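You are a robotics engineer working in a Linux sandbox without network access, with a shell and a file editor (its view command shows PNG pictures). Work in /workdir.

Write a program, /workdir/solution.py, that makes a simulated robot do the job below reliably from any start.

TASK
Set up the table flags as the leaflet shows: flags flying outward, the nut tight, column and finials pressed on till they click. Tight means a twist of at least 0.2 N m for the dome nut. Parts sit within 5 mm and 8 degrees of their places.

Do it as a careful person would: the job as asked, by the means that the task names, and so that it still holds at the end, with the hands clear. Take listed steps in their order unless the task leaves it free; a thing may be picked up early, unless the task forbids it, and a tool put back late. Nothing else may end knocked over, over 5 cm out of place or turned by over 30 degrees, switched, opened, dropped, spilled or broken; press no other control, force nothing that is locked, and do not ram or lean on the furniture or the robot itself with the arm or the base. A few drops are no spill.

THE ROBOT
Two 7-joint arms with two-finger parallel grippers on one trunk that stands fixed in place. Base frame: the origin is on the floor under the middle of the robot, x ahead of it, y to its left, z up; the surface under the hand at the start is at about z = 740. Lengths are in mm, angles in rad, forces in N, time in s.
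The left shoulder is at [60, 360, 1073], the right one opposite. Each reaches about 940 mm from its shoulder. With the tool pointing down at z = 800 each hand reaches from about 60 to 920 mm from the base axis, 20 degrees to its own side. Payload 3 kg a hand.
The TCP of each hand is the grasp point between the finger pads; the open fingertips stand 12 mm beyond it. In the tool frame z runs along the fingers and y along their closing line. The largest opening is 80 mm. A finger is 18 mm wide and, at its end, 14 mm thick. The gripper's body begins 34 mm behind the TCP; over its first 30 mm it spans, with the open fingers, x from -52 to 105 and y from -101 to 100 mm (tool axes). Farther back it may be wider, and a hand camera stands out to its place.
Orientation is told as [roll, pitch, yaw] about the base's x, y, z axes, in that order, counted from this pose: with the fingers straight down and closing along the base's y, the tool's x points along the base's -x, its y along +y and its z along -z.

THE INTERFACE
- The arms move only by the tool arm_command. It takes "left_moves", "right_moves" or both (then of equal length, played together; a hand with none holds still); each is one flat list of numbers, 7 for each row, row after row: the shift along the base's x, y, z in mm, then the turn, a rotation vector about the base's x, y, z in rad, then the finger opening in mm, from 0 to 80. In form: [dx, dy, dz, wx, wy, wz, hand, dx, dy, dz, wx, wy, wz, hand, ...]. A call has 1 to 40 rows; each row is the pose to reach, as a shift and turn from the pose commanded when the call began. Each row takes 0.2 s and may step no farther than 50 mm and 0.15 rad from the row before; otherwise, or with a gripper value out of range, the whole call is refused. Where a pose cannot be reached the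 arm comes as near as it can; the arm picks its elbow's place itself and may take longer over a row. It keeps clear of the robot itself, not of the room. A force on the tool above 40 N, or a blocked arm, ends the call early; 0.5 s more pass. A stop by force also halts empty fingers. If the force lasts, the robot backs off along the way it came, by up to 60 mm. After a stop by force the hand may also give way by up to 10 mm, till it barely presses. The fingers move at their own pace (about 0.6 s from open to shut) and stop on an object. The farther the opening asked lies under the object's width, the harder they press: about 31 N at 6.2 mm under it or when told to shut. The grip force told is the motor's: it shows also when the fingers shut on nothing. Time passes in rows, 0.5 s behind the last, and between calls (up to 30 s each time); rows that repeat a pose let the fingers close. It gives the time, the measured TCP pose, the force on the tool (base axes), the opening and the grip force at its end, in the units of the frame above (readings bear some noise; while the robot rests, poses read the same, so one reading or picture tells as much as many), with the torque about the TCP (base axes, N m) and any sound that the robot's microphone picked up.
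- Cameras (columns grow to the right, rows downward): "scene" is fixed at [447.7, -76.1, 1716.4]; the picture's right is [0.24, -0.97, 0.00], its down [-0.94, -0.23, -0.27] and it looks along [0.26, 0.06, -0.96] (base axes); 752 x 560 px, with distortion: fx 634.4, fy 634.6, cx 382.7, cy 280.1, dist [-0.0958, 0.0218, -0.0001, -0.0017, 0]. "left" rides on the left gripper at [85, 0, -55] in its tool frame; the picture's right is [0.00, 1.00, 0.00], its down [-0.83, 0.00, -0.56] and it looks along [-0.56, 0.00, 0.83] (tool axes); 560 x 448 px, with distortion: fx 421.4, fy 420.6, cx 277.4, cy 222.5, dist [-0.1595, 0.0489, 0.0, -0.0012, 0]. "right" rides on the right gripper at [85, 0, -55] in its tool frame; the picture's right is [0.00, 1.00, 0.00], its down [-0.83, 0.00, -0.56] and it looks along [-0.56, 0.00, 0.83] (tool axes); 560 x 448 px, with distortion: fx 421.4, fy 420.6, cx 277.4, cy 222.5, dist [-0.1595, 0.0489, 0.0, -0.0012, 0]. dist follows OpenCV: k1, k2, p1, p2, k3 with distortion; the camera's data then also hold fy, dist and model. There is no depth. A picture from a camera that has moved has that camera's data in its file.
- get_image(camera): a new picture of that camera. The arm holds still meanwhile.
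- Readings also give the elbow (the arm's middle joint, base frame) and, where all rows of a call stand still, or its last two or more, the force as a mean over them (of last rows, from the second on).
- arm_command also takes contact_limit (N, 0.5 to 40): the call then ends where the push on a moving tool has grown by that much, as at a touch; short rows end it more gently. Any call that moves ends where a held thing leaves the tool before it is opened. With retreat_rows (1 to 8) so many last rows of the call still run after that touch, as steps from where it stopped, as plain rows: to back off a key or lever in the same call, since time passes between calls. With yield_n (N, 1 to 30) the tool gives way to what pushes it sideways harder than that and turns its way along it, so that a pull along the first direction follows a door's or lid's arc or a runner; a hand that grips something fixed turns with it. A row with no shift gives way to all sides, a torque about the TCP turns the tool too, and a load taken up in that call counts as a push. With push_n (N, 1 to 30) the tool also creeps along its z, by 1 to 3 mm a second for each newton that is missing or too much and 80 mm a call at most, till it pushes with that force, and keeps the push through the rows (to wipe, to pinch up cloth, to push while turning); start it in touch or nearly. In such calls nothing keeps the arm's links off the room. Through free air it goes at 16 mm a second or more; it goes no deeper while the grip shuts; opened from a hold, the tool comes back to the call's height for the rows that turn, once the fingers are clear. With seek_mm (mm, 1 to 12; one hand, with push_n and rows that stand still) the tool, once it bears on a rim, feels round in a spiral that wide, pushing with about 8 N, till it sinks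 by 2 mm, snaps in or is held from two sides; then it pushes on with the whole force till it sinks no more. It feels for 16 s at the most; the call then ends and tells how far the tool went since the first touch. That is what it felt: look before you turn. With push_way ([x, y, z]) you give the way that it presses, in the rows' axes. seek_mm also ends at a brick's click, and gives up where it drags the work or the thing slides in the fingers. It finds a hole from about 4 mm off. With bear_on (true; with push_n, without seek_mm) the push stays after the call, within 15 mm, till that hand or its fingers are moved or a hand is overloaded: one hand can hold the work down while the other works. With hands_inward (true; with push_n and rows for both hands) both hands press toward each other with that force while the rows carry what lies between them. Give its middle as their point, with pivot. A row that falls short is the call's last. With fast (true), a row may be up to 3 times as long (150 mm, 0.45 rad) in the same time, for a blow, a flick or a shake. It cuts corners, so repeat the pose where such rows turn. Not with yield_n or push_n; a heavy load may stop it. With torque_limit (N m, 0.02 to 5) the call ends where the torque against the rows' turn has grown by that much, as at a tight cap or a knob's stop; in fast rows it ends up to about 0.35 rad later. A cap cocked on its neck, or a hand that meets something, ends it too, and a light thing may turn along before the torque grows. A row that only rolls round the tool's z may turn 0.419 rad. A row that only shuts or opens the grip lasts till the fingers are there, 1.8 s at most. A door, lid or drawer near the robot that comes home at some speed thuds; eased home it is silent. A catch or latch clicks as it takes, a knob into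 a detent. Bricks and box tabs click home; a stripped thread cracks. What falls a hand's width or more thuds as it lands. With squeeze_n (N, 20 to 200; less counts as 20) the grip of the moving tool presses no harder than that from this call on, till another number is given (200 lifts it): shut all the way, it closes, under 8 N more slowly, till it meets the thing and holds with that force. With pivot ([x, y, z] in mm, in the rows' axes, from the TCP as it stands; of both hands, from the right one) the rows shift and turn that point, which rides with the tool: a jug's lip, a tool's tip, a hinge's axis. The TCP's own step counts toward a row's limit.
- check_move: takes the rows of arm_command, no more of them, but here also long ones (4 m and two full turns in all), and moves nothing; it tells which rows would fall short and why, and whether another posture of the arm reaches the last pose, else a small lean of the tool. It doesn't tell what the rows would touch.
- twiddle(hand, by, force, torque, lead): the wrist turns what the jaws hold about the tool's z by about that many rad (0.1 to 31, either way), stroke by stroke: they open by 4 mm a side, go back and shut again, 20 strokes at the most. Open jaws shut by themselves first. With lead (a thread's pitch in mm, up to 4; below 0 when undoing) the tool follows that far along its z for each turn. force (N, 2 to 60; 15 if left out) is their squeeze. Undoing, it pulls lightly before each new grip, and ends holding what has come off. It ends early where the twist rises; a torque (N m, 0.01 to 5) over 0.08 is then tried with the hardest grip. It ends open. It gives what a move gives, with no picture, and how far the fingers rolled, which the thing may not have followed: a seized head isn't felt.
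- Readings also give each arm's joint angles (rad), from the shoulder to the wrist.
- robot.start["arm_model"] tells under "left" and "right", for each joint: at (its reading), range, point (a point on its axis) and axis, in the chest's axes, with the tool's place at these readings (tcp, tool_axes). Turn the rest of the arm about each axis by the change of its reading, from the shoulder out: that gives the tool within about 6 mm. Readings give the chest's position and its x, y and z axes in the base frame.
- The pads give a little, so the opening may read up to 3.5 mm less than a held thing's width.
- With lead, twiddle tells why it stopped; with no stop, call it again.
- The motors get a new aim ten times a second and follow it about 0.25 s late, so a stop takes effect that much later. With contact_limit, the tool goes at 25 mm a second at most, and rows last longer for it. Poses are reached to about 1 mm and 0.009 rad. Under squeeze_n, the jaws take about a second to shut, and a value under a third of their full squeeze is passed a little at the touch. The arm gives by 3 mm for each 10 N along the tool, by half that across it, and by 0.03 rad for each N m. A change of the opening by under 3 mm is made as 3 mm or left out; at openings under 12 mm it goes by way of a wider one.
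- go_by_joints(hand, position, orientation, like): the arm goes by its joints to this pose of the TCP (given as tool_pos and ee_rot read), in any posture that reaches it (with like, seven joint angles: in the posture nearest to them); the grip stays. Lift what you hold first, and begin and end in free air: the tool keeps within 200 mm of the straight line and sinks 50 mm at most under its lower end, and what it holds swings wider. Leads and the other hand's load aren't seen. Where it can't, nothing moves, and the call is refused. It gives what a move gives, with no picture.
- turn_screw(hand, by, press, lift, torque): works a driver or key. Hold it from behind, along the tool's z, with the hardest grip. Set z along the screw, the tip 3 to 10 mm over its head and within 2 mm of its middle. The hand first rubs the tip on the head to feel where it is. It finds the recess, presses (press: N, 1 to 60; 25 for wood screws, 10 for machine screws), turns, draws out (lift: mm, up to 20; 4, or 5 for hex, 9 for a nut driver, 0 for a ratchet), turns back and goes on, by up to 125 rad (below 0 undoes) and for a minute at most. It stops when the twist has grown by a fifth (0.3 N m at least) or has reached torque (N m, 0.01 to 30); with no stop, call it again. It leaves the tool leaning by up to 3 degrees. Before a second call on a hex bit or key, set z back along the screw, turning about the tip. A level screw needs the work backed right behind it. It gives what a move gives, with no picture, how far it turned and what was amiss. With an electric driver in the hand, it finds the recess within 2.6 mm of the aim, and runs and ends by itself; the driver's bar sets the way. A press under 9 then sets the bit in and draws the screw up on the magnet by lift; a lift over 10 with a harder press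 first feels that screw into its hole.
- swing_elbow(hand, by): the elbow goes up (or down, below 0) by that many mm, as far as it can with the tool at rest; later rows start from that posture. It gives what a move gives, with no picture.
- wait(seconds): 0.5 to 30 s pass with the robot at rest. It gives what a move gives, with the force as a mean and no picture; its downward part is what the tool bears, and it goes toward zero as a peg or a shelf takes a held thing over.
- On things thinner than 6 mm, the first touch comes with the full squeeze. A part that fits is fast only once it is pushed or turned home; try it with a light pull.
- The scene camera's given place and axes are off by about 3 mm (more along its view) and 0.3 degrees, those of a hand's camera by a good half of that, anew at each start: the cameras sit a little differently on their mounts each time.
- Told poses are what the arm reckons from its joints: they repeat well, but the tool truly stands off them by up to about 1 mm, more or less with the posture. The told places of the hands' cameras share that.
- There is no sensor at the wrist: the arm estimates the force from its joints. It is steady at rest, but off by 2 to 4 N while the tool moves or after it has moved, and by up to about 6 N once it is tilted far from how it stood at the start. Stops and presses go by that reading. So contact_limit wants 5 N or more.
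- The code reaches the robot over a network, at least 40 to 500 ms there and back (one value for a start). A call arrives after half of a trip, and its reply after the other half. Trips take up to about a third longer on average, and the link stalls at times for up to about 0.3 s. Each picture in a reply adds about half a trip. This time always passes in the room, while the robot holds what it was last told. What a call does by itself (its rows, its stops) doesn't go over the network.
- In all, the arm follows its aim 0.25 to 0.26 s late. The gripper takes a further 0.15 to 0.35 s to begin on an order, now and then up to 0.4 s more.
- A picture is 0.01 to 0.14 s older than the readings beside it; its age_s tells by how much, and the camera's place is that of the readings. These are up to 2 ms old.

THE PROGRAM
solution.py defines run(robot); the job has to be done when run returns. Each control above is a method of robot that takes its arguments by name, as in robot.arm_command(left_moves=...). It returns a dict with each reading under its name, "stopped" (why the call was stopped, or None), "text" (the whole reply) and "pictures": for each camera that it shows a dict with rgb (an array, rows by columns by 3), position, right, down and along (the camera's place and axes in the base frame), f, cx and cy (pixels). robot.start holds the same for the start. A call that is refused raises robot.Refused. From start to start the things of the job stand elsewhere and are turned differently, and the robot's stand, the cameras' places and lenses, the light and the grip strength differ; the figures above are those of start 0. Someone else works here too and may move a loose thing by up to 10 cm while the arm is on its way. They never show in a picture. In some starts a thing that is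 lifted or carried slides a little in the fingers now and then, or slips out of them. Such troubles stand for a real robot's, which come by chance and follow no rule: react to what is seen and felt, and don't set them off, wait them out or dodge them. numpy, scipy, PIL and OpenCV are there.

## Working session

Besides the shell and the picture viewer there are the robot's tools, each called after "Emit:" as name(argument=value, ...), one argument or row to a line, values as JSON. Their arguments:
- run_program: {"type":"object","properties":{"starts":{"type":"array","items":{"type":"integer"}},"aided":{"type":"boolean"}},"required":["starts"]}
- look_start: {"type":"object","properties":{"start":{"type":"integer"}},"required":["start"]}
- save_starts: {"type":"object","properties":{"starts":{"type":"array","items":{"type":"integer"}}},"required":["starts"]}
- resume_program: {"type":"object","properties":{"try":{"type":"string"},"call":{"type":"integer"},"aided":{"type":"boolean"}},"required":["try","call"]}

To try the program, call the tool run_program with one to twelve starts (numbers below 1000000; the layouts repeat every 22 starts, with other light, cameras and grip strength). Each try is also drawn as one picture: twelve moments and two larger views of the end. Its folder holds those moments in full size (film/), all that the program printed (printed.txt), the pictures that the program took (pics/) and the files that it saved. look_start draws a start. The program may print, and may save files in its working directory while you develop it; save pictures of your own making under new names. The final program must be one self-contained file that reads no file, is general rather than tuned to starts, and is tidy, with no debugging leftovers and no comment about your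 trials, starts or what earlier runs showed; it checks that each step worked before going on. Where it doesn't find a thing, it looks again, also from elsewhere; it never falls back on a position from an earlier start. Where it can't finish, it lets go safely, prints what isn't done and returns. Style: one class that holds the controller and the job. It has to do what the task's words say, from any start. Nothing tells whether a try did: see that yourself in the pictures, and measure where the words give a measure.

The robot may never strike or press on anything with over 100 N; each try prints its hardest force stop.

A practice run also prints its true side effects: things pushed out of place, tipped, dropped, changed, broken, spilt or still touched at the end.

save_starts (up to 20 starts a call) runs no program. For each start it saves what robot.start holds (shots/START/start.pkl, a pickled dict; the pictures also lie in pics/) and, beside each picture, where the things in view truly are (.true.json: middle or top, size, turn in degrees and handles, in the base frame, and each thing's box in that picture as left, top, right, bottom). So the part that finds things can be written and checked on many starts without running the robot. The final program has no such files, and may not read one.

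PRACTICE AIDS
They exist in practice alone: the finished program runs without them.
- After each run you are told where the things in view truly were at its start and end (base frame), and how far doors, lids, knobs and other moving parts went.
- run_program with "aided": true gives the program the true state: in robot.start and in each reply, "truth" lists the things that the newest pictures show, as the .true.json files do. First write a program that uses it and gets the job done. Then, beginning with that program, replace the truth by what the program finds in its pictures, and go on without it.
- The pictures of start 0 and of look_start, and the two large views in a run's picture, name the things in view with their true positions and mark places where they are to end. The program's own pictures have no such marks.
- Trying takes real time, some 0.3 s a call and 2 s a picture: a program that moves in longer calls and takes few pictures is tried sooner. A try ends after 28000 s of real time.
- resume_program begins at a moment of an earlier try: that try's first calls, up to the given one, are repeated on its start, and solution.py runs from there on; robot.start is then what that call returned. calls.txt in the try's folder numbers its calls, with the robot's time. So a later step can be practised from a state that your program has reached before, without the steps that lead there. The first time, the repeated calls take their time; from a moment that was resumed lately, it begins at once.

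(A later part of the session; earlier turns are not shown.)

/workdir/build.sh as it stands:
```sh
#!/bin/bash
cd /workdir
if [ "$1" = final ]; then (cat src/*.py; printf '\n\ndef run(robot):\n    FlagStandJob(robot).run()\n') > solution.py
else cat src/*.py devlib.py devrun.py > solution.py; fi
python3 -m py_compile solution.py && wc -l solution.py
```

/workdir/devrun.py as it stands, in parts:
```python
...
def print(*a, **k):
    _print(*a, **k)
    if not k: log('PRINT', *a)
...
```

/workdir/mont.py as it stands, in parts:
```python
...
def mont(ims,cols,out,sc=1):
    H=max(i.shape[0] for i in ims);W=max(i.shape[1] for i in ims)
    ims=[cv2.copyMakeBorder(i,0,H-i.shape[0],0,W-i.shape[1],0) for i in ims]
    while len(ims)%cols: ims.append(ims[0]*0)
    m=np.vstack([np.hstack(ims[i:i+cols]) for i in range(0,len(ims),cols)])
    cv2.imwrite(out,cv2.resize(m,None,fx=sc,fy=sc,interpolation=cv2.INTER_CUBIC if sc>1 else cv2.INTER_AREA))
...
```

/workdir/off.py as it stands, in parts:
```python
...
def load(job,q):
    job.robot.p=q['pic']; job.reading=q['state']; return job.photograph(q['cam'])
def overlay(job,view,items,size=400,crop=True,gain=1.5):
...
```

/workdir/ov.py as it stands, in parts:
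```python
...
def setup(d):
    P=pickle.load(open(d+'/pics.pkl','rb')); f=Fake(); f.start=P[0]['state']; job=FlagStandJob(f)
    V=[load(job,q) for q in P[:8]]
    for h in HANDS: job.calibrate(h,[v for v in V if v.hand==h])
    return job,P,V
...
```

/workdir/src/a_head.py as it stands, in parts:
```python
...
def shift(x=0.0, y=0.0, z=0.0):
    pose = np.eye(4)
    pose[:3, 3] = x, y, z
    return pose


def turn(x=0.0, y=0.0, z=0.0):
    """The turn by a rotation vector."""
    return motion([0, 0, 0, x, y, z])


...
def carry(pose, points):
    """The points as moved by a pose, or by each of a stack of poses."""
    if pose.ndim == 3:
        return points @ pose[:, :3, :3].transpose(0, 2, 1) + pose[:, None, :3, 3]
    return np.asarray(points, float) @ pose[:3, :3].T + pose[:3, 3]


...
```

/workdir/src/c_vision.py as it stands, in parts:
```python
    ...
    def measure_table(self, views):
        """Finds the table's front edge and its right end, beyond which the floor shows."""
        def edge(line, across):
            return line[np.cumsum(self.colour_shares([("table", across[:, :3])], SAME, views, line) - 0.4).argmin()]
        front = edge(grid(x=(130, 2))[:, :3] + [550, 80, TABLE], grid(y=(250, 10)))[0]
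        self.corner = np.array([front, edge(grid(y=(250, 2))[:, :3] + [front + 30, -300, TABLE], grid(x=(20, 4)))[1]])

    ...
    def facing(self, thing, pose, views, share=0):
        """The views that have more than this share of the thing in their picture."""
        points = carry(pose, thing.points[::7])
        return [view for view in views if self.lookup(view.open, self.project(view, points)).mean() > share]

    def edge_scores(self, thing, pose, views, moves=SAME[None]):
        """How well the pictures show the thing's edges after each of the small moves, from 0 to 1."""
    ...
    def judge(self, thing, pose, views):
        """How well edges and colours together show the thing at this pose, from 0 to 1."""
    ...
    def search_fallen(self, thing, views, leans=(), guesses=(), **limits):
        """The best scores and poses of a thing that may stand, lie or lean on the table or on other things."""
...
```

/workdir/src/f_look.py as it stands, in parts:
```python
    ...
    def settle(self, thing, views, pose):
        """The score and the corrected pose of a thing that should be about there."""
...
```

Emit:
run_program(
  starts=[1,6,7,10,13,19],
  aided=true,
)

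```text
start 1: the program ran to its end; ended at 1237 s after 530 calls; force stops 0; side effects: none; picture: runs/051_start1/film.png
truly, at the start (base frame, mm): flag stand base middle [746.0, -20.0, 756.0], turned 102.0 degrees; two socket yoke middle [580.0, -274.0, 760.0], turned 100.0 degrees; flag pole middle [720.0, 171.0, 847.0], turned -105.0 degrees; blue flag middle [680.0, 235.0, 789.0], turned 75.0 degrees; flag pole middle [794.0, -219.0, 847.0], turned -96.0 degrees; red flag middle [735.0, -261.0, 789.0], turned -96.0 degrees; welcome sign middle [634.0, 242.0, 770.0], turned -105.0 degrees; square column middle [545.0, 179.0, 773.0], turned -52.0 degrees; dome nut middle [616.0, 77.0, 750.0], turned -18.0 degrees; spear finial middle [560.0, 49.0, 755.0], turned -106.0 degrees; spear finial middle [569.0, -17.0, 755.0], turned -89.0 degrees; flag holder middle [684.0, 229.0, 763.0], turned -105.0 degrees; flag holder middle [741.0, -256.0, 763.0], turned -96.0 degrees; grooved post middle [775.0, 531.0, 834.0], turned -90.0 degrees; thumb nut middle [655.0, 530.0, 748.0], turned 180.0 degrees
truly, at the end (base frame, mm): flag stand base middle [691.0, -35.0, 756.0], turned -91.0 degrees; two socket yoke middle [702.0, -35.0, 824.0], turned -92.0 degrees; flag pole middle [705.0, 31.0, 902.0], turned -122.0 degrees; blue flag middle [706.0, 93.0, 930.0], turned 89.0 degrees; flag pole middle [701.0, -100.0, 902.0], turned -91.0 degrees; red flag middle [699.0, -163.0, 930.0], turned -92.0 degrees; welcome sign middle [656.0, -34.0, 776.0], turned -92.0 degrees; square column middle [703.0, -35.0, 791.0], turned -91.0 degrees; dome nut middle [703.0, -35.0, 825.0], turned -41.0 degrees; spear finial middle [706.0, 53.0, 998.0],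 turned -128.0 degrees; spear finial middle [700.0, -122.0, 998.0], turned -47.0 degrees; leaflet middle [1009.0, -45.0, 873.0], turned -84.0 degrees; flag holder middle [741.0, -256.0, 763.0], turned -96.0 degrees
the sign was propped
the sign does not rest as it was put
The table flags are set up.

start 6: the program ran to its end; ended at 1146 s after 517 calls; force stops 0; side effects: none; picture: runs/051_start6/film.png
truly, at the start (base frame, mm): flag stand base middle [756.0, 25.0, 756.0], turned -98.0 degrees; two socket yoke middle [613.0, 41.0, 760.0], turned -44.0 degrees; flag pole middle [779.0, 203.0, 847.0], turned -108.0 degrees; blue flag middle [744.0, 269.0, 789.0], turned 72.0 degrees; flag pole middle [699.0, -145.0, 847.0], turned -104.0 degrees; red flag middle [635.0, -178.0, 789.0], turned -104.0 degrees; welcome sign middle [698.0, 279.0, 770.0], turned -108.0 degrees; square column middle [545.0, 246.0, 773.0], turned 83.0 degrees; dome nut middle [594.0, 186.0, 750.0], turned -64.0 degrees; spear finial middle [596.0, 119.0, 755.0], turned 41.0 degrees; spear finial middle [585.0, 239.0, 755.0], turned -171.0 degrees; flag holder middle [641.0, -175.0, 763.0], turned -104.0 degrees; grooved post middle [775.0, 581.0, 834.0], turned -90.0 degrees; thumb nut middle [655.0, 580.0, 748.0], turned 180.0 degrees; flag holder middle [747.0, 263.0, 763.0], turned -108.0 degrees; grooved post middle [775.0, 646.0, 834.0], turned -90.0 degrees
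truly, at the end (base frame, mm): flag stand base middle [730.0, 24.0, 756.0], turned -90.0 degrees; two socket yoke middle [743.0, 24.0, 824.0], turned -91.0 degrees; flag pole middle [743.0, 89.0, 902.0], turned -106.0 degrees; blue flag middle [744.0, 152.0, 930.0], turned 89.0 degrees; flag pole middle [742.0, -42.0, 902.0], turned -91.0 degrees; red flag middle [743.0, -104.0, 930.0], turned -89.0 degrees; welcome sign middle [696.0, 25.0, 776.0], turned -91.0 degrees; square column middle [742.0, 24.0, 791.0], turned 90.0 degrees; dome nut middle [742.0, 24.0, 825.0], turned -147.0 degrees; spear finial middle [743.0, 111.0, 998.0], turned -1.0 degrees; spear finial middle [742.0, -64.0, 998.0], turned 101.0 degrees; leaflet middle [998.0, 48.0, 873.0], turned -93.0 degrees; flag holder middle [641.0, -175.0, 763.0], turned -104.0 degrees; flag holder middle [749.0, 262.0, 763.0], turned -109.0 degrees
the sign was propped
the sign does not rest as it was put
The table flags are set up.

start 7: the program ran to its end; ended at 1934 s after 722 calls; force stops 0; side effects: flag sign on the floor; picture: runs/051_start7/film.png
truly, at the start (base frame, mm): flag stand base middle [727.0, 16.0, 756.0], turned -90.0 degrees; two socket yoke middle [587.0, 58.0, 760.0], turned -30.0 degrees; flag pole middle [769.0, 209.0, 847.0], turned -97.0 degrees; blue flag middle [721.0, 267.0, 789.0], turned 83.0 degrees; flag pole middle [823.0, -144.0, 847.0], turned -73.0 degrees; red flag middle [785.0, -205.0, 789.0], turned -73.0 degrees; welcome sign middle [674.0, 268.0, 770.0], turned -97.0 degrees; square column middle [669.0, 379.0, 773.0], turned 56.0 degrees; dome nut middle [825.0, 45.0, 750.0], turned 99.0 degrees; spear finial middle [584.0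, 151.0, 755.0], turned 6.0 degrees; spear finial middle [634.0, -254.0, 755.0], turned -140.0 degrees; flag holder middle [725.0, 262.0, 763.0], turned -97.0 degrees; flag holder middle [788.0, -199.0, 763.0], turned -73.0 degrees; grooved post middle [775.0, 581.0, 834.0], turned -90.0 degrees; thumb nut middle [655.0, 580.0, 748.0], turned 180.0 degrees
truly, at the end (base frame, mm): flag stand base middle [711.0, 11.0, 756.0], turned -91.0 degrees; two socket yoke middle [723.0, 11.0, 824.0], turned -92.0 degrees; flag pole middle [725.0, 76.0, 902.0], turned -108.0 degrees; blue flag middle [727.0, 139.0, 930.0], turned 88.0 degrees; flag pole middle [721.0, -54.0, 902.0], turned -91.0 degrees; red flag middle [721.0, -117.0, 930.0], turned -90.0 degrees; welcome sign middle [538.0, -525.0, 3.0], turned -17.0 degrees; square column middle [723.0, 11.0, 791.0], turned -91.0 degrees; dome nut middle [723.0, 11.0, 825.0], turned -170.0 degrees; spear finial middle [725.0, 98.0, 998.0], turned -37.0 degrees; spear finial middle [721.0, -76.0, 998.0], turned -71.0 degrees; flag holder middle [788.0, -199.0, 763.0], turned -73.0 degrees
the sign was propped
the nut slipped out of the fingers
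the sign slipped out of the fingers
the sign is not to be seen
no hand can move the sign
no hand can move the sign
no hand can move the sign
no hand can move the sign
no hand can move the sign
Not done: the sign is not fitted

start 10: the program ran to its end; ended at 1621 s after 602 calls; force stops 0; side effects: none; picture: runs/051_start10/film.png
truly, at the start (base frame, mm): flag stand base middle [783.0, 95.0, 756.0], turned -55.0 degrees; two socket yoke middle [578.0, -57.0, 760.0], turned -94.0 degrees; flag pole middle [792.0, 244.0, 847.0], turned -110.0 degrees; blue flag middle [759.0, 311.0, 789.0], turned 70.0 degrees; flag pole middle [761.0, -66.0, 847.0], turned -65.0 degrees; red flag middle [732.0, -132.0, 789.0], turned -65.0 degrees; welcome sign middle [714.0, 323.0, 770.0], turned -110.0 degrees; square column middle [608.0, 345.0, 773.0], turned -141.0 degrees; dome nut middle [637.0, 155.0, 750.0], turned 128.0 degrees; spear finial middle [559.0, 34.0, 755.0], turned -23.0 degrees; spear finial middle [625.0, 64.0, 755.0], turned 85.0 degrees; flag holder middle [735.0, -126.0, 763.0], turned -65.0 degrees; thumb nut middle [655.0, 630.0, 748.0], turned 180.0 degrees; grooved post middle [775.0, 631.0, 834.0], turned -90.0 degrees; flag holder middle [762.0, 305.0, 763.0], turned -110.0 degrees; thumb nut middle [655.0, 695.0, 748.0], turned 180.0 degrees
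truly, at the end (base frame, mm): flag stand base middle [709.0, 69.0, 756.0], turned -107.0 degrees; two socket yoke middle [721.0, 65.0, 824.0], turned -107.0 degrees; flag pole middle [740.0, 128.0, 902.0], turned -122.0 degrees; blue flag middle [758.0, 188.0, 930.0], turned 74.0 degrees; flag pole middle [702.0, 3.0, 902.0], turned -92.0 degrees; red flag middle [683.0, -57.0, 930.0], turned -107.0 degrees; welcome sign middle [598.0, 331.0, 758.0], turned 160.0 degrees; square column middle [721.0, 65.0, 791.0], turned 163.0 degrees; dome nut middle [721.0, 65.0, 825.0], turned 14.0 degrees; spear finial middle [746.0, 149.0, 998.0], turned -58.0 degrees; spear finial middle [695.0, -18.0, 999.0], turned 170.0 degrees; flag holder middle [735.0, -126.0, 763.0], turned -65.0 degrees
the sign was propped
the sign hangs by its end
the sign does not rest as it was put
no hand can move the sign
no hand can move the sign
no hand can move the sign
no hand can move the sign
no hand can move the sign
Not done: the sign is not fitted

start 13: the program ran to its end; ended at 2314 s after 884 calls; force stops 0; side effects: none; picture: runs/051_start13/film.png
truly, at the start (base frame, mm): flag stand base middle [746.0, 42.0, 756.0], turned 112.0 degrees; two socket yoke middle [566.0, 126.0, 760.0], turned -66.0 degrees; flag pole middle [794.0, 216.0, 847.0], turned -100.0 degrees; blue flag middle [749.0, 276.0, 789.0], turned 80.0 degrees; flag pole middle [816.0, -124.0, 847.0], turned -90.0 degrees; red flag middle [762.0, -171.0, 789.0], turned -90.0 degrees; welcome sign middle [702.0, 279.0, 770.0], turned -100.0 degrees; square column middle [604.0, 333.0, 773.0], turned -26.0 degrees; dome nut middle [862.0, 135.0, 750.0], turned -55.0 degrees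; spear finial middle [639.0, 239.0, 755.0], turned -85.0 degrees; spear finial middle [618.0, -274.0, 755.0], turned -174.0 degrees; flag holder middle [753.0, 271.0, 763.0], turned -100.0 degrees; flag holder middle [767.0, -167.0, 763.0], turned -90.0 degrees; thumb nut middle [655.0, 580.0, 748.0], turned 180.0 degrees; grooved post middle [775.0, 581.0, 834.0], turned -90.0 degrees
truly, at the end (base frame, mm): flag stand base middle [691.0, 52.0, 756.0], turned -106.0 degrees; two socket yoke middle [703.0, 49.0, 824.0], turned -106.0 degrees; flag pole middle [721.0, 112.0, 902.0], turned -106.0 degrees; blue flag middle [739.0, 172.0, 930.0], turned 74.0 degrees; flag pole middle [685.0, -14.0, 902.0], turned -23.0 degrees; red flag middle [668.0, -74.0, 930.0], turned -105.0 degrees; welcome sign middle [658.0, 62.0, 776.0], turned -106.0 degrees; square column middle [703.0, 49.0, 791.0], turned 164.0 degrees; dome nut middle [703.0, 49.0, 825.0], turned -31.0 degrees; spear finial middle [678.0, -35.0, 998.0], turned -145.0 degrees; spear finial middle [727.0, 133.0, 998.0], turned -123.0 degrees; flag holder middle [753.0, 271.0, 763.0], turned -100.0 degrees; flag holder middle [767.0, -167.0, 763.0], turned -90.0 degrees
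the sign was propped
the column slipped out of the fingers
the nut slipped out of the fingers
the right pole slipped out of the fingers
the sign slipped out of the fingers
the sign does not rest as it was put
the sign slipped out of the fingers
The table flags are set up.

start 19: the program ran to its end; ended at 1341 s after 532 calls; force stops 0; side effects: none; picture: runs/051_start19/film.png
truly, at the start (base frame, mm): flag stand base middle [776.0, -6.0, 756.0], turned 132.0 degrees; two socket yoke middle [576.0, -118.0, 760.0], turned -156.0 degrees; flag pole middle [778.0, 150.0, 847.0], turned -107.0 degrees; blue flag middle [742.0, 216.0, 789.0], turned 73.0 degrees; flag pole middle [797.0, -203.0, 847.0], turned -104.0 degrees; red flag middle [732.0, -235.0, 789.0], turned -104.0 degrees; welcome sign middle [696.0, 225.0, 770.0], turned -107.0 degrees; square column middle [561.0, 277.0, 773.0], turned -103.0 degrees; dome nut middle [577.0, 94.0, 750.0], turned 109.0 degrees; spear finial middle [631.0, 209.0, 755.0], turned 112.0 degrees; spear finial middle [599.0, 4.0, 755.0], turned -126.0 degrees; flag holder middle [745.0, 210.0, 763.0], turned -107.0 degrees; flag holder middle [738.0, -232.0, 763.0], turned -104.0 degrees
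truly, at the end (base frame, mm): flag stand base middle [710.0, -29.0, 756.0], turned -90.0 degrees; two socket yoke middle [722.0, -28.0, 824.0], turned -90.0 degrees; flag pole middle [722.0, 37.0, 902.0], turned -120.0 degrees; blue flag middle [721.0, 100.0, 930.0], turned 91.0 degrees; flag pole middle [723.0, -94.0, 902.0], turned -105.0 degrees; red flag middle [724.0, -156.0, 930.0], turned -89.0 degrees; welcome sign middle [676.0, -28.0, 776.0], turned -90.0 degrees; square column middle [722.0, -29.0, 791.0], turned -89.0 degrees; dome nut middle [722.0, -29.0, 825.0], turned 141.0 degrees; spear finial middle [723.0, -116.0, 998.0], turned 16.0 degrees; spear finial middle [722.0, 59.0, 998.0], turned -147.0 degrees; flag holder middle [745.0, 210.0, 763.0], turned -107.0 degrees; flag holder middle [738.0, -232.0, 763.0], turned -104.0 degrees
the sign was propped
the sign does not rest as it was put
The table flags are set up.
```

```bash
cd /workdir && ./build.sh && for s in 7 10; do echo == $s; grep -n "sign\|PROP\|PRINT" runs/051_start$s/log.txt | grep -v "locate\|refresh" | cut -c1-190 | head -30; done
```

```text
2225 solution.py
== 7
32:[25 p8 t58] pick(sign, plan(left,50.2,tilt 0))
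33:[25 p8 t58] take_hold(sign, plan(left,50.2,tilt 0))
42:PROP [[  1.   -0.1   0.   -6.4]
48:PRINT the sign was propped
72:[65 p18 t187] views_of([696.1 267.8 760.4], 163.97, [sign])
75:    [65 p18 t187] find_again(sign, [rec,rec]) -> True 42.9s sign s=0.91 err [-0.3 -0.4  0.4] 0.4
104:PRINT the nut slipped out of the fingers
418:[452 p80 t1164] hold_out(sign)
419:[452 p80 t1164] set_aside(sign)
420:[452 p80 t1164] pick(sign, plan(left,24.3,tilt 72))
421:[452 p80 t1164] take_hold(sign, plan(left,24.3,tilt 72))
429:[462 p82 t1194] put_down(left, sign, [568.    2.  742.9]/83)
431:PRINT the sign slipped out of the fingers
456:    [491 p90 t1269] find_again(sign, [rec,rec]) -> False 7.6s
541:PRINT the sign is not to be seen
563:[607 p114 t1535] views_of([924.5 120.5 748.4], 163.97, [sign])
564:    [607 p114 t1535] find_again(sign, [rec,rec]) -> True 130.9s
565:[607 p114 t1535] hold_out(sign)
566:[607 p114 t1535] set_aside(sign)
567:PRINT no hand can move the sign
590:[636 p122 t1635] hold_out(sign)
591:[636 p122 t1635] set_aside(sign)
592:PRINT no hand can move the sign
615:[664 p130 t1734] hold_out(sign)
616:[664 p130 t1734] set_aside(sign)
617:PRINT no hand can move the sign
640:[693 p138 t1834] hold_out(sign)
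641:[693 p138 t1834] set_aside(sign)
642:PRINT no hand can move the sign
665:[722 p146 t1934] hold_out(sign)
== 10
32:[26 p8 t66] pick(sign, plan(left,41.7,tilt 0))
33:[26 p8 t66] take_hold(sign, plan(left,41.7,tilt 0))
42:PROP [[  1.    0.1  -0.  -10.1]
48:PRINT the sign was propped
72:[71 p18 t208] views_of([737.1 325.5 760.4], 163.97, [sign])
75:    [71 p18 t208] find_again(sign, [rec,rec]) -> True 33.7s sign s=0.85 err [-0.3  0.7  0.4] -0.0
335:[354 p59 t865] hold_out(sign)
336:[354 p59 t865] set_aside(sign)
337:[354 p59 t865] pick(sign, plan(left,24.1,tilt 72))
338:[354 p59 t865] take_hold(sign, plan(left,24.1,tilt 72))
346:[364 p61 t894] put_down(left, sign, [584.5 322.8 742.9]/115)
349:PRINT the sign hangs by its end
350:[371 p61 t917] set_aside(sign)
351:[371 p61 t917] pick(sign, plan(left,0.2,tilt 72))
352:[371 p61 t917] put_down(left, sign, [594.2 313.9 742.9]/160)
357:PRINT the sign does not rest as it was put
379:[401 p69 t994] views_of([967.5 160.  748.4], 163.97, [sign])
380:    [401 p69 t994] find_again(sign, [rec,rec]) -> True 61.3s
465:[488 p85 t1217] install(sign)
466:[488 p85 t1217] set_aside(sign)
467:PRINT no hand can move the sign
490:[516 p93 t1301] install(sign)
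491:[516 p93 t1301] set_aside(sign)
492:PRINT no hand can move the sign
515:[545 p101 t1409] install(sign)
516:[545 p101 t1409] set_aside(sign)
517:PRINT no hand can move the sign
540:[574 p109 t1515] install(sign)
541:[574 p109 t1515] set_aside(sign)
542:PRINT no hand can move the sign
```

```bash
cd /workdir && for s in 1 6 13 19; do echo == $s; grep -n "sign\|PRINT" runs/051_start$s/log.txt | grep -v "locate\|refresh\|refit\|views_of\|take_hold\|line_up\|lower\|insert" | cut -c1-150 | head -34; done
```

```text
== 1
32:[25 p8 t55] pick(sign, plan(left,49.0,tilt 0))
48:PRINT the sign was propped
75:    [67 p18 t182] find_again(sign, [rec,rec]) -> True 50.8s sign s=0.80 err [-1.1 -0.6  0.1] -0.5
315:[326 p57 t735] hold_out(sign)
316:[326 p57 t735] set_aside(sign)
317:[326 p57 t735] pick(sign, plan(left,59.2,tilt 76))
326:[337 p59 t783] put_down(left, sign, [ 618. -210.  743.]/-90)
332:PRINT the sign does not rest as it was put
357:    [367 p68 t860] find_again(sign, [rec,rec]) -> True 54.8s sign s=0.95 err [-1.9  0.   0. ] 0.5
358:[371 p70 t903] hold_out(sign)
359:[371 p70 t903] pick(sign, plan(left,5.0,tilt 90))
368:[385 p72 t964] set_aside(sign)
369:[385 p72 t964] pick(sign, plan(right,14.4,tilt 18))
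379:[402 p74 t995] put_down(right, sign, [ 585. -195.  740.]/45)
468:[496 p91 t1167] install(sign)
469:[496 p91 t1167] pick(sign, plan(left,4.3,tilt 0))
508:PRINT The table flags are set up.
== 6
32:[25 p8 t56] pick(sign, plan(left,42.2,tilt 0))
48:PRINT the sign was propped
75:    [69 p18 t181] find_again(sign, [rec,rec]) -> True 41.1s sign s=0.89 err [-0.3  0.2  0.4] -0.0
317:[316 p57 t675] hold_out(sign)
318:[316 p57 t675] set_aside(sign)
319:[316 p57 t675] pick(sign, plan(left,24.7,tilt 72))
328:[325 p59 t697] put_down(left, sign, [615.3   7.8 742.9]/-63)
333:PRINT the sign does not rest as it was put
358:    [355 p67 t771] find_again(sign, [rec,rec]) -> True 73.3s sign s=0.96 err [-0.4 -0.6  0. ] -0.3
359:[359 p69 t814] hold_out(sign)
360:[359 p69 t814] pick(sign, plan(left,5.6,tilt 90))
369:[371 p71 t877] set_aside(sign)
370:[371 p71 t877] pick(sign, plan(right,9.4,tilt 25))
380:[387 p73 t905] put_down(right, sign, [585. -15. 740.]/45)
470:[483 p90 t1079] install(sign)
471:[483 p90 t1079] pick(sign, plan(left,1.6,tilt 0))
510:PRINT The table flags are set up.
== 13
32:[25 p8 t56] pick(sign, plan(left,42.0,tilt 0))
48:PRINT the sign was propped
75:    [69 p18 t186] find_again(sign, [rec,rec]) -> True 40.5s sign s=0.82 err [-0.3  0.9  0.5] 0.3
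136:PRINT the column slipped out of the fingers
245:PRINT the nut slipped out of the fingers
401:PRINT the right pole slipped out of the fingers
527:[592 p114 t1508] hold_out(sign)
528:[592 p114 t1508] set_aside(sign)
529:[592 p114 t1508] pick(sign, plan(left,24.3,tilt 72))
538:[602 p116 t1533] put_down(left, sign, [602.9 346.9 742.9]/-10)
540:PRINT the sign slipped out of the fingers
567:    [630 p124 t1598] find_again(sign, [rec,rec]) -> True 29.3s sign s=0.69 err [-0.9  0.7  5.4] 1.1
568:[641 p126 t1656] hold_out(sign)
569:[641 p126 t1656] set_aside(sign)
570:[641 p126 t1656] pick(sign, plan(left,23.7,tilt 108))
579:[650 p128 t1697] put_down(left, sign, [602.4 332.  754. ]/-8)
584:PRINT the sign does not rest as it was put
609:    [679 p136 t1769] find_again(sign, [rec,rec]) -> True 41.0s sign s=0.86 err [-0.2  0.6  0. ] 0.3
610:[688 p138 t1822] hold_out(sign)
611:[688 p138 t1822] pick(sign, plan(left,5.0,tilt 90))
620:PRINT the sign slipped out of the fingers
647:    [722 p148 t1918] find_again(sign, [rec,rec]) -> True 56.8s sign s=0.85 err [-0.9  0.7  0. ] 0.3
648:[732 p150 t1972] hold_out(sign)
649:[732 p150 t1972] pick(sign, plan(left,5.0,tilt 90))
658:[742 p152 t2028] set_aside(sign)
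659:[742 p152 t2028] pick(sign, plan(right,14.5,tilt 20))
669:[758 p154 t2058] put_down(right, sign, [570.  75. 740.]/90)
758:[851 p171 t2239] install(sign)
759:[851 p171 t2239] pick(sign, plan(left,1.9,tilt 0))
798:PRINT The table flags are set up.
== 19
32:[25 p8 t59] pick(sign, plan(left,45.4,tilt 0))
48:PRINT the sign was propped
75:    [68 p18 t192] find_again(sign, [rec,rec]) -> True 45.0s sign s=0.84 err [-0.5 -0.1  0.4] -0.3
314:[325 p57 t797] hold_out(sign)
315:[325 p57 t797] set_aside(sign)
316:[325 p57 t797] pick(sign, plan(left,23.7,tilt 72))
325:[335 p59 t828] put_down(left, sign, [609.9 313.7 742.9]/163)
330:PRINT the sign does not rest as it was put
355:    [366 p67 t907] find_again(sign, [rec,rec]) -> True 53.5s sign s=0.95 err [-0.1  0.5  0. ] 0.2
356:[375 p69 t961] hold_out(sign)
357:[375 p69 t961] pick(sign, plan(left,7.4,tilt 90))
366:[387 p71 t1031] set_aside(sign)
367:[387 p71 t1031] pick(sign, plan(right,10.4,tilt 20))
377:[404 p73 t1071] put_down(right, sign, [ 600. -210.  740.]/45)
468:[497 p90 t1262] install(sign)
469:[497 p90 t1262] pick(sign, plan(left,6.6,tilt 0))
508:PRINT The table flags are set up.
```

```bash
cd /workdir; sed -n 420,432p runs/051_start7/log.txt | cut -c1-210; echo; sed -n 337,381p runs/051_start10/log.txt | grep -v "locate\|set_fingers(.*, 80)" | cut -c1-210; echo;  sed -n 529,541p runs/051_start13/log.txt | cut -c1-210; sed -n 611,621p runs/051_start13/log.txt | cut -c1-210; echo; sed -n 319,333p runs/051_start6/log.txt | cut -c1-210
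```

```text
[452 p80 t1164] pick(sign, plan(left,24.3,tilt 72))
[452 p80 t1164] take_hold(sign, plan(left,24.3,tilt 72))
    [452 p80 t1164] set_fingers(left, 48) -> None  [0.5, -0.8, 0.9] 0.06 47.9 0.2 [ 725.5   96.9 1012.6]
    [457 p81 t1184] refresh(sign, [rec]) -> True  sign s=0.71 err [-0.3 -2.4  0.4] 0.5
    [457 p81 t1184] feel(left, [700.  303.5 784.3]/-97, 10, 4) -> False  [-0.3, 1.0, 0.6] 0.13 47.9 0.0 [700.3 303.6 783.8]
    [459 p82 t1187] refresh(sign, [rec,rec]) -> True  sign s=0.65 err [-0.4 -2.3  0.4] 0.4
    [459 p82 t1187] feel(left, [699.9 303.5 764.3]/-97, 10, 4) -> False  [0.9, 0.9, 2.6] 0.28 47.7 0.0 [700.  303.2 764.3]
    [460 p82 t1190] set_fingers(left, 0) -> None  [1.9, 1.7, 1.9] 0.28 34.8 28.8 [699.8 303.2 764.5]
    [461 p82 t1192] feel(left, [699.8 303.2 786.5]/-97, 20, 3) -> False  [0.2, 0.5, -1.3] 0.17 34.8 29.2 [699.7 303.1 786.7]
[462 p82 t1194] put_down(left, sign, [568.    2.  742.9]/83)
   ! 465 ['stopped in row 13 (left hand): the held thing left the tool; the commanded pose is now the measured one']
PRINT the sign slipped out of the fingers
   ! 466 ['heard: thud, thud']

[354 p59 t865] pick(sign, plan(left,24.1,tilt 72))
[354 p59 t865] take_hold(sign, plan(left,24.1,tilt 72))
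    [354 p59 t865] set_fingers(left, 48) -> None  [-1.0, 0.2, -1.3] -0.09 47.9 0.1 [ 745.9  150.9 1012.5]
    [359 p60 t884] refresh(sign, [rec]) -> True  sign s=0.70 err [-1.5 -0.3  0.4] -0.3
    [359 p60 t884] feel(left, [749.3 358.7 784.3]/-110, 10, 4) -> False  [-0.3, -1.1, 0.6] -0.16 47.9 0.1 [749.3 358.5 784.5]
    [361 p61 t887] refresh(sign, [rec,rec]) -> True  sign s=0.68 err [-1.   0.4  0.4] -0.3
    [361 p61 t887] feel(left, [749.7 359.5 764.3]/-110, 10, 4) -> False  [-0.1, -0.5, 0.3] -0.04 47.9 0.1 [749.4 359.7 764.6]
    [362 p61 t890] set_fingers(left, 0) -> None  [-0.4, 0.0, -0.2] -0.02 34.7 37.2 [749.2 358.9 764.5]
    [363 p61 t892] feel(left, [749.2 358.9 786.5]/-111, 20, 3) -> False  [-0.7, 0.1, -1.8] -0.12 34.7 37.2 [749.5 359.2 786.2]
[364 p61 t894] put_down(left, sign, [584.5 322.8 742.9]/115)
   ! 369 ["stopped in row 11 (left hand): the force on the tool changed by as much as was asked; the commanded pose now lies on the row's line, as far along as the tool got"]
    [370 p61 t916] feel(left, [617.4 297.7 776.8]/115, 15, 4) -> False  [-0.2, -0.3, 7.4] -0.21 5.0 37.0 [617.3 297.9 776.8]
PRINT the sign hangs by its end
[371 p61 t917] set_aside(sign)
[371 p61 t917] pick(sign, plan(left,0.2,tilt 72))
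[371 p61 t917] put_down(left, sign, [594.2 313.9 742.9]/160)
   ! 373 ["stopped in row 6 (left hand): the force on the tool changed by as much as was asked; the commanded pose now lies on the row's line, as far along as the tool got"]
    [372 p61 t922] feel(left, [633.4 318.7 737.9]/160, 7, 1.50) -> True  [0.5, -0.3, 0.4] -0.09 5.0 36.9 [632.  318.9 776.9]
[373 p61 t924] let_go(left, 48, [632.2 318.8 821.9]/160)
    [373 p61 t924] set_fingers(left, 48) -> None  [0.7, -0.2, -0.1] -0.08 47.7 0.0 [632.  318.9 776.9]
PRINT the sign does not rest as it was put
[375 p61 t928] survey()
[375 p61 t928] sweep()
    [401 p69 t994] refresh(yoke, [rec,rec]) -> True  yoke s=0.69 err [-0.7  0.  -0.7] -0.3
    [401 p69 t994] refresh(left pole, [rec,rec]) -> True  left pole s=0.33 err [-0.2 -0.3 -0.7] -0.3
    [401 p69 t994] refresh(right pole, [rec,rec]) -> False  right pole s=0.19 err [-0.9  0.4 -0.5] -0.3
    [401 p69 t994] refresh(left flag, [rec,rec]) -> True  left flag s=0.64 err [-1.1  0.   0.7] 0.3
    [401 p69 t994] refresh(right flag, [rec,rec]) -> True  right flag s=0.64 err [-0.7 -0.8  0.5] 0.1
    [401 p69 t994] refresh(left finial, [rec,rec]) -> True  left finial s=0.51 err [-0.4 -0.6  0.3] 0.5
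    [401 p69 t994] refresh(right finial, [rec,rec]) -> True  right finial s=0.44 err [-0.1  0.1  0.3] -0.1
[401 p69 t994] views_of([967.5 160.  748.4], 163.97, [sign])
    [401 p69 t994] find_again(sign, [rec,rec]) -> True 61.3s
[401 p69 t994] install(right flag)

[592 p114 t1508] pick(sign, plan(left,24.3,tilt 72))
[592 p114 t1508] take_hold(sign, plan(left,24.3,tilt 72))
    [592 p114 t1508] set_fingers(left, 48) -> None  [0.3, 0.9, -1.3] 0.18 47.9 0.0 [ 728.2  135.8 1009.6]
    [597 p115 t1524] refresh(sign, [rec]) -> True  sign s=0.65 err [-0.2  1.9  0.5] 0.6
    [597 p115 t1524] feel(left, [728.8 320.5 784.4]/81, 10, 4) -> False  [0.3, 2.8, -0.3] 0.09 47.9 0.1 [729.1 320.  784.8]
    [599 p116 t1526] refresh(sign, [rec,rec]) -> True  sign s=0.67 err [-0.1  1.6  0.5] 0.5
    [599 p116 t1526] feel(left, [729.  320.2 764.4]/81, 10, 4) -> False  [0.5, 1.7, 1.0] 0.09 47.9 0.1 [729.  320.6 764.4]
    [600 p116 t1528] set_fingers(left, 0) -> None  [-1.2, 3.1, -0.2] 0.03 34.6 39.4 [729.1 320.5 764.4]
    [601 p116 t1530] feel(left, [729.1 320.5 786.4]/81, 20, 3) -> False  [0.4, 0.1, -0.5] 0.09 34.6 39.3 [728.8 320.7 786.4]
[602 p116 t1533] put_down(left, sign, [602.9 346.9 742.9]/-10)
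   ! 603 ['stopped in row 5 (left hand): the held thing left the tool; the commanded pose is now the measured one']
PRINT the sign slipped out of the fingers
    [603 p116 t1534] set_fingers(left, 16) -> None  [1.2, 1.7, -2.1] 0.2 16.1 0.1 [728.2 320.3 843.1]
[688 p138 t1822] pick(sign, plan(left,5.0,tilt 90))
[688 p138 t1822] take_hold(sign, plan(left,5.0,tilt 90))
    [688 p138 t1822] set_fingers(left, 46) -> None  [-1.6, 1.2, -2.5] 0.16 45.8 0.0 [602.9 305.7 834.3]
    [691 p139 t1850] refresh(sign, [rec]) -> True  sign s=0.73 err [-1.3  1.   0. ] 0.5
    [691 p139 t1850] feel(left, [560.5 321.5 773.5]/172, 10, 4) -> False  [0.7, 1.0, -0.4] 0.2 45.8 0.3 [561.  321.1 773. ]
    [693 p140 t1852] refresh(sign, [rec,rec]) -> True  sign s=0.69 err [-1.3  1.  -0. ] 0.4
    [693 p140 t1852] feel(left, [563.9 321.1 753.8]/172, 10, 4) -> False  [-1.3, 1.1, -0.5] 0.19 45.8 0.0 [564.6 321.3 753.9]
    [694 p140 t1854] set_fingers(left, 0) -> None  [-1.4, 0.4, -1.7] 0.15 34.6 39.9 [564.4 321.3 753.9]
   ! 696 ['stopped in row 8 (left hand): the held thing left the tool; the commanded pose is now the measured one']
PRINT the sign slipped out of the fingers
    [696 p140 t1858] set_fingers(left, 16) -> None  [0.1, 0.7, -3.3] 0.16 16.1 0.0 [564.1 321.7 776.6]

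[316 p57 t675] pick(sign, plan(left,24.7,tilt 72))
[316 p57 t675] take_hold(sign, plan(left,24.7,tilt 72))
    [316 p57 t675] set_fingers(left, 48) -> None  [-1.4, -1.1, -1.4] 0.1 47.7 0.1 [ 744.6  113.1 1011.3]
    [320 p58 t689] refresh(sign, [rec]) -> True  sign s=0.70 err [-0.2  0.8  0.4] 0.0
    [320 p58 t689] feel(left, [730.  313.  784.3]/72, 10, 4) -> False  [-0.8, -0.3, 1.1] 0.16 47.7 0.0 [729.3 313.6 783.8]
    [322 p59 t691] refresh(sign, [rec,rec]) -> True  sign s=0.69 err [-0.2  0.2  0.4] -0.2
    [322 p59 t691] feel(left, [730.1 312.4 764.3]/72, 10, 4) -> False  [-1.3, -1.0, 0.0] 0.06 47.7 0.1 [730.3 312.5 765. ]
    [323 p59 t693] set_fingers(left, 0) -> None  [-2.3, -0.2, 0.0] 0.07 34.2 41.9 [730.6 312.4 764.6]
    [324 p59 t695] feel(left, [730.6 312.4 786.6]/72, 20, 3) -> False  [-1.7, -0.6, -2.7] -0.18 34.2 42.4 [730.4 312.2 786.3]
[325 p59 t697] put_down(left, sign, [615.3   7.8 742.9]/-63)
   ! 329 ["stopped in row 20 (left hand): the force on the tool changed by as much as was asked; the commanded pose now lies on the row's line, as far along as the tool got"]
    [328 p59 t707] feel(left, [580.1  37.2 727.6]/117, 7, 1.50) -> True  [-2.4, -0.2, -0.2] 0.09 34.2 41.8 [580.8  36.7 752.5]
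[329 p59 t712] let_go(left, 48, [580.8  36.5 797.5]/117)
    [329 p59 t712] set_fingers(left, 48) -> None  [-2.0, 0.6, 0.7] 0.06 48.3 0.0 [579.9  36.6 752.4]
PRINT the sign does not rest as it was put
```

```bash
cd /workdir && export OMP_NUM_THREADS=1 OPENBLAS_NUM_THREADS=1 MALLOC_TRIM_THRESHOLD_=1000000000 MALLOC_MMAP_THRESHOLD_=1000000000; cat ov.py | head -50; sed -n '/def edge_scores/,/def has_room/p' src/c_vision.py
```

```text
from off import *
# usage: ov.py RUN ids [names] : overlays with the poses as they stood at the next picture
def setup(d):
    P=pickle.load(open(d+'/pics.pkl','rb')); f=Fake(); f.start=P[0]['state']; job=FlagStandJob(f)
    V=[load(job,q) for q in P[:8]]
    for h in HANDS: job.calibrate(h,[v for v in V if v.hand==h])
    return job,P,V
def at(job,P,i,nxt=1):
    q=P[i]; v=load(job,q); n=P[min(max(i+nxt,8),len(P)-1)]
    for k,t in job.things.items(): t.pose=(q if k in(q['held'],n['held']) else n)['poses'][k]
    for k,t in job.things.items():
        if t.pose is None: t.pose=q['poses'][k]
    return v
if __name__=='__main__':
    d=glob.glob('runs/'+sys.argv[1]+'*')[-1]; job,P,V=setup(d); ims=[]
    for x in eval(sys.argv[2]):
        i,names=(x,None) if isinstance(x,int) else (x[0],x[1:])
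        v=at(job,P,i); im=overlay(job,v,[(t,t.pose) for t in job.known() if not names or t.name in names],int(sys.argv[4]),bool(names),1.3)
        cv2.putText(im,f"{i} {P[i]['tag']}",(4,14),0,.5,(0,255,255)); ims.append(im)
    mont(ims,int(sys.argv[3]),'v/a.png')
    def edge_scores(self, thing, pose, views, moves=SAME[None]):
        """How well the pictures show the thing's edges after each of the small moves, from 0 to 1."""
        total, count = np.zeros(len(moves)), 3
        for view in self.facing(thing, pose, views):
            points, _, normals, weights = self.edges_seen(thing, pose, view, np.clip(thing.radius / 12, 3, 12))
            pixels = self.project(view, carry(moves, points))
            total += (self.lookup(view.edges, pixels) @ (weights * (normals @ [1, -1j]) ** 2)).real
            count = count + self.lookup(view.open, pixels) @ weights
        return total / count

    def colour_shares(self, marks, pose, views, shifts=np.zeros((1, 3))):
        """Which share of the marks has its colour in the pictures after each of the shifts."""
        total, count = np.zeros(len(shifts)), 0.25 * sum(len(points) for _, points in marks)
        for (colour, points), view in product(marks, views):
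            pixels = self.project(view, carry(pose, points) + shifts[:, None])
            total += self.lookup(view.colours[colour], pixels).sum(1)
            count = count + self.lookup(view.open, pixels).sum(1)
        return total / count

    def judge(self, thing, pose, views):
        """How well edges and colours together show the thing at this pose, from 0 to 1."""
        hits, count = 1, 2
        mirrors_room = thing.kind == "pole" if pose[2, 2] > 0.9 else thing.kind == "nut" and thing.pose is not None
        for (colour, points), view in product(thing.marks[:-1] if mirrors_room else thing.marks, views):
            points = carry(pose, points)
            pixels = self.project(view, points[self.in_sight(view, points, [thing])])
            hits += self.lookup(view.colours[colour], pixels).sum()
            count += self.lookup(view.open, pixels).sum()
        return self.edge_scores(thing, pose, views)[0] * min(1, 0.3 + 1.4 * hits / count)

    def match(self, view, pixels, normals, width):
        """How far the picture's edges are from the pixels, within about that width, and how far to trust it."""
        steps, slopes = self.profiles(view.tones, pixels, normals, int(2.5 * width + 1))
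        slopes = norm(slopes, axis=2)
        before, at, after = slopes[:, :-2], slopes[:, 1:-1], slopes[:, 2:]
        peak = (at >= before) & (at > after)
        misses = steps[1:-1] + 0.25 * peak * (before - after) / np.minimum(before - 2 * at + after, -1e-6)
        trust = peak * at ** 2 / (at ** 2 + FAINT ** 2) * np.exp(-0.5 * (misses / width) ** 2)
        return (trust * misses).sum(1) / (trust.sum(1) + 1e-9), trust.max(1)

    def fit(self, things, views, frame, freedom, widths=(3, 2, 1.5, 1, 1, 1)):
        """The move that lays the things, given with their poses, on the edges in the pictures.

        The freedom tells how far they may be off along and about the axes of the frame.
        """
        six = np.zeros(6)
        pairs = [(thing, pose, view) for thing, pose in things for view in self.facing(thing, pose, views)]
        for width in widths:
            move = frame @ motion(six) @ inv(frame)
            nudges = frame @ motion(six + 0.02 * np.eye(6)) @ inv(frame) @ inv(move)
            stiffness = np.diag(1 / np.square(freedom))
            pull = -stiffness @ six
            for thing, pose, view in pairs:
                seen = self.edges_seen(thing, move @ pose, view, 3)
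                points, pixels, normals, weights = (a[self.lookup(view.open, seen[1]) > 0] for a in seen)
                if not len(points):
                    continue
                misses, trust = self.match(view, pixels, normals, width)
                weights = weights * trust
                effect = ((self.project(view, carry(nudges, points)) - pixels) * normals).sum(2) / 0.02
                stiffness += effect * weights @ effect.T
                pull += effect @ (weights * misses)
            six += np.linalg.solve(stiffness, pull)
        return frame @ motion(six) @ inv(frame)

    def best_nearby(self, thing, pose, views, frame, sixes):
        """The best edge score and pose among small motions along and about the axes of the frame."""
        moves = frame @ motion(sixes) @ inv(frame)
        scores = self.edge_scores(thing, pose, views, moves) - 0.005 * norm(sixes, axis=1)
        return scores.max(), moves[scores.argmax()] @ pose

    def hunt(self, thing, pose, views, frame, reach, times, count=10):
        """The best score and pose within a wide reach along and about the axes of the frame, from coarse views on."""
        coarse = [self.shrunk(view, times) for view in views]
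        shares = np.random.default_rng(0).uniform(-1, 1, (1000 * count, 6))
        scores = self.edge_scores(thing, pose, coarse, frame @ motion(shares * reach) @ inv(frame))
        found = []
        for _ in range(count):
            best = shares[scores.argmax()]
            scores[norm((shares - best) * np.greater(reach, 1), axis=1) < 0.3] = -1
            near = frame @ motion(best * reach)
            guess = near @ inv(frame) @ pose
            guess = self.fit([(thing, guess)], coarse, near, np.divide(reach, 2), (2, 1.5, 1)) @ guess
            guess = self.fit([(thing, guess)], views, near, np.divide(reach, 2)) @ guess
            found.append((self.judge(thing, guess, views), guess))
        return max(found, key=first)

    def likely_poses(self, thing, views, rest, places, yaws):
        """Rows of score, x, y, z and yaw where the thing, resting so, has its colour and its surroundings don't."""
        colour, marks = thing.marks[0]
        extent = carry(rest, thing.points)
        low, high = extent.min(0) - [8, 8, 0], extent.max(0) + [8, 8, 0]
        level = max(carry(rest, marks)[:, 2].min() - 5, low[2]) if thing.radius < 50 else low[2]
        ring = [(*(low + (high - low) * [i / 3, j / 3, 0])[:2], level)
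                for i, j in product(range(4), repeat=2) if i * j % 3 == 0]
        places = places[self.colour_shares([(colour, [marks.mean(0)])], rest, views, places) > 0.4]
        for other in self.known(but=[thing]):
            places = places[self.gaps_to(other, places + (low[2] + 5) * UP) > 2]
        rows = []
        for yaw in yaws:
            scores = (self.colour_shares(thing.marks, turn(z=yaw) @ rest, views, places)
                      - 0.7 * self.colour_shares([(colour, ring)], turn(z=yaw), views, places))
            rows.append(np.c_[scores, places, np.full(len(places), yaw)])
        rows = np.concatenate(rows)
        return rows[rows[:, 0] > rows[:, 0].max(initial=0) - 0.25]

    def scan(self, thing, views, rest, around=SAME, reach=np.inf, swing=180):
        """Rough scores and poses of a thing that rests so somewhere on the table."""
        step = 3 if thing.kind == "pole" else np.clip(thing.radius / 12, 3, 8)
        places = self.table_places(step)
        places = places[(norm((places - around[:3, 3])[:, :2], axis=1) < reach) & (places[:, 0] < 950 + thing.radius)]
        rest = shift(*-carry(rest, thing.marks[0][1].mean(0))[:2]) @ rest
        notch = np.degrees(step / norm(carry(rest, thing.points)[:, :2], axis=1).max())
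        half = min(swing, thing.period / 2 if abs(rest[2, 2]) > 0.99 else 180)
        rows = self.likely_poses(thing, views, rest, places, heading(around[:, 0]) + np.arange(-half, half, notch))
        fine = min(0.4 * step, 1.8)
        near = grid(x=(1.6 * step, fine), y=(1.6 * step, fine), rz=(min(half, 1.2 * notch), notch * fine / step))
        found = []
        while len(rows) and len(found) < (12 if thing.radius > 50 else 60):
            _, *place, yaw = rows[rows[:, 0].argmax()]
            found.append(self.best_nearby(thing, shift(*place) @ turn(z=yaw) @ rest, views, shift(*place), near))
            elsewhere = norm(rows[:, 1:4] - place, axis=1) > 2.1 * step
            rows = rows[elsewhere | (np.abs(wrap(rows[:, 4] - yaw)) > 1.5 * notch)]
        return sorted(found, key=first, reverse=True)

    def search(self, thing, views, rest=SAME, **limits):
        """The best scores and poses of a thing that rests so somewhere on the table."""
        poses = [self.fit([(thing, pose)], views, shift(*pose[:3, 3]), ON_TABLE) @ pose
                 for _, pose in self.scan(thing, views, rest, **limits)[:3]]
        return [(self.judge(thing, pose, views), pose) for pose in poses]

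    def has_room(self, thing, pose):
```

```bash
cd /workdir && export OMP_NUM_THREADS=1 OPENBLAS_NUM_THREADS=1 MALLOC_TRIM_THRESHOLD_=1000000000 MALLOC_MMAP_THRESHOLD_=1000000000; cat > z7.py <<'E'
from ov import *
job,P,V=setup('runs/051_start10')
for k,t in job.things.items(): t.pose=P[69]['poses'][k]
job.measure_table(V); S=job.things['sign']; L=job.things['leaflet']; false=S.pose; S.pose=None
vs=[load(job,q) for q in P[61:69]]
true=shift(598,331,740)@turn(z=160)
print('false',job.judge(S,false,vs),false[2,:3],carry(inv(L.pose)@false,S.middle),'true',job.settle(S,vs,true)[0])
for s,p in sorted(job.search_fallen(S,vs,around=shift(594,314,743),reach=200),key=first)[-4:]: print(round(s,2),carry(p,S.middle),p[2,:3])
sv=job.facing(S,true,vs); print([round(job.judge(S,job.settle(S,vs,true)[1],[v]),2) for v in sv],[round(job.edge_scores(S,job.settle(S,vs,true)[1],[v])[0],2) for v in sv])
ims=[overlay(job,v,[(S,true)],400,True,1.3) for v in sv[:3]]+[overlay(job,v,[(S,false)],400,True,1.3) for v in job.facing(S,false,vs)[:3]]; mont(ims,3,'v/a.png')
E
python3 z7.py; sed -n '/def colours_of\|def as_view\|def photograph/,/def shrunk/p' src/c_vision.py | head -70
```

```text
false 0.6486475599807935 [0.   0.71 0.71] [  8.21 -82.84  14.85] true 0.7003156871073564
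[np.float64(0.74), np.float64(0.73), np.float64(0.57)] [np.float64(0.74), np.float64(0.73), np.float64(0.57)]
    def photograph(self, hand):
        """A view from the hand's camera, with the pose of the tool that it was taken from."""
        picture = self.robot.get_image(camera=hand)["pictures"][hand]
        told = shift(*picture["position"])
        told[:3, :3] = Rotation.from_matrix(np.c_[picture["right"], picture["down"], picture["along"]]).as_matrix()
        tool = told @ inv(MOUNT)
        self.offset[hand] = tool[:3, 3] - self.reading[hand + "_tool_pos"]
        self.set_tool(hand, tool)
        view = Record(hand=hand, tool=tool, pose=tool @ self.mount[hand], rgb=picture["rgb"].astype(np.float32),
                      focal=np.array([picture["f"], picture.get("fy", picture["f"])]),
                      centre=np.array([picture["cx"], picture["cy"]]), dist=picture.get("dist", np.zeros(5)),
                      width=self.reading[hand + "_width"])
        if hand in self.table_colour:
            self.develop(view)
        return view

    @staticmethod
    def project(view, points, camera=None):
        camera = view.pose if camera is None else camera
        local = (points - camera[:3, 3]) @ camera[:3, :3]
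        x, y = (np.clip(local[..., i] / np.maximum(local[..., 2], 1), -3, 3) for i in (0, 1))
        k1, k2, p1, p2, k3 = view.dist
        r = x * x + y * y
        gain = 1 + r * (k1 + r * (k2 + r * k3)) + 2 * (p1 * y + p2 * x)
        return np.stack([x * gain + p2 * r, y * gain + p1 * r], -1) * view.focal + view.centre

    @staticmethod
    def lookup(image, pixels):
        """The image's values at the nearest pixels."""
        height, width = image.shape[:2]
        pixels = (pixels + 0.5).astype(int)
        return image[pixels[..., 1].clip(0, height - 1), pixels[..., 0].clip(0, width - 1)]

    @staticmethod
    def profiles(image, pixels, normals, reach):
        """The image's slope across edges, every half pixel."""
        steps = np.arange(-reach - 1, reach + 1.1, 0.5)
        values = 0
        for aside in (-1.5, 0, 1.5):
            at = (pixels + aside * normals[:, ::-1] * [-1, 1])[:, None] + normals[:, None] * steps[:, None]
            values = values + cv2.remap(image, at.astype(np.float32), None, cv2.INTER_CUBIC,
                                        borderMode=cv2.BORDER_REPLICATE) / 3
        return steps[1:-1], values[:, 2:] - values[:, :-2]

    def calibrate(self, hand, views):
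        """Finds how the camera sits from the open pads in its pictures, and its colour cast from the table."""
        spans = np.repeat(PAD_EDGES[:, 1] - PAD_EDGES[:, 0], 12, 0)
        points = np.repeat(PAD_EDGES[:, 0], 12, 0) + spans * np.tile(np.linspace(0, 1, 12), 4)[:, None]
        points, spans = np.r_[points, points * [1, -1, 1]], np.r_[spans, spans * [-1, 1, -1]]
        grey = cv2.GaussianBlur(np.mean([np.sqrt(v.rgb.mean(2) + 10) for v in views], 0), (0, 0), 0.8)
        lens = views[0]
        ways = self.project(lens, points + 0.01 * spans, MOUNT) - self.project(lens, points, MOUNT)
        normals = unit(ways[:, ::-1] * [1, -1])
        shifts = grid(x=(6, 0.5), y=(6, 0.5), z=(6, 0.5))[:, :3]
        pixels = self.project(lens, points - shifts[:, None], MOUNT)
        contrast = self.lookup(grey, pixels + 2 * normals) - self.lookup(grey, pixels - 2 * normals)
        mount = shift(*shifts[np.tanh(contrast / 2).mean(1).argmax()]) @ MOUNT
        free = np.eye(6)[[0, 1, 2, 5]]
        for _ in range(5):
            pixels = self.project(lens, points, mount)
            steps, slopes = self.profiles(grey, pixels, normals, 3)
            peaks = np.maximum(slopes - 0.6 * slopes.max(1, keepdims=True), 0) + 1e-9
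            misses = (peaks * steps).sum(1) / peaks.sum(1)
            weights = slopes.max(1).clip(0, 0.6) / np.sqrt(0.3 + np.abs(misses))
            effect = np.stack([((self.project(lens, points, mount @ m) - pixels) * normals).sum(1) * 10
                               for m in motion(0.1 * free)], 1)
            mount = mount @ motion(np.linalg.lstsq(effect * weights[:, None], misses * weights, rcond=None)[0] @ free)
        self.mount[hand] = mount
        samples = []
        for view in views:
```

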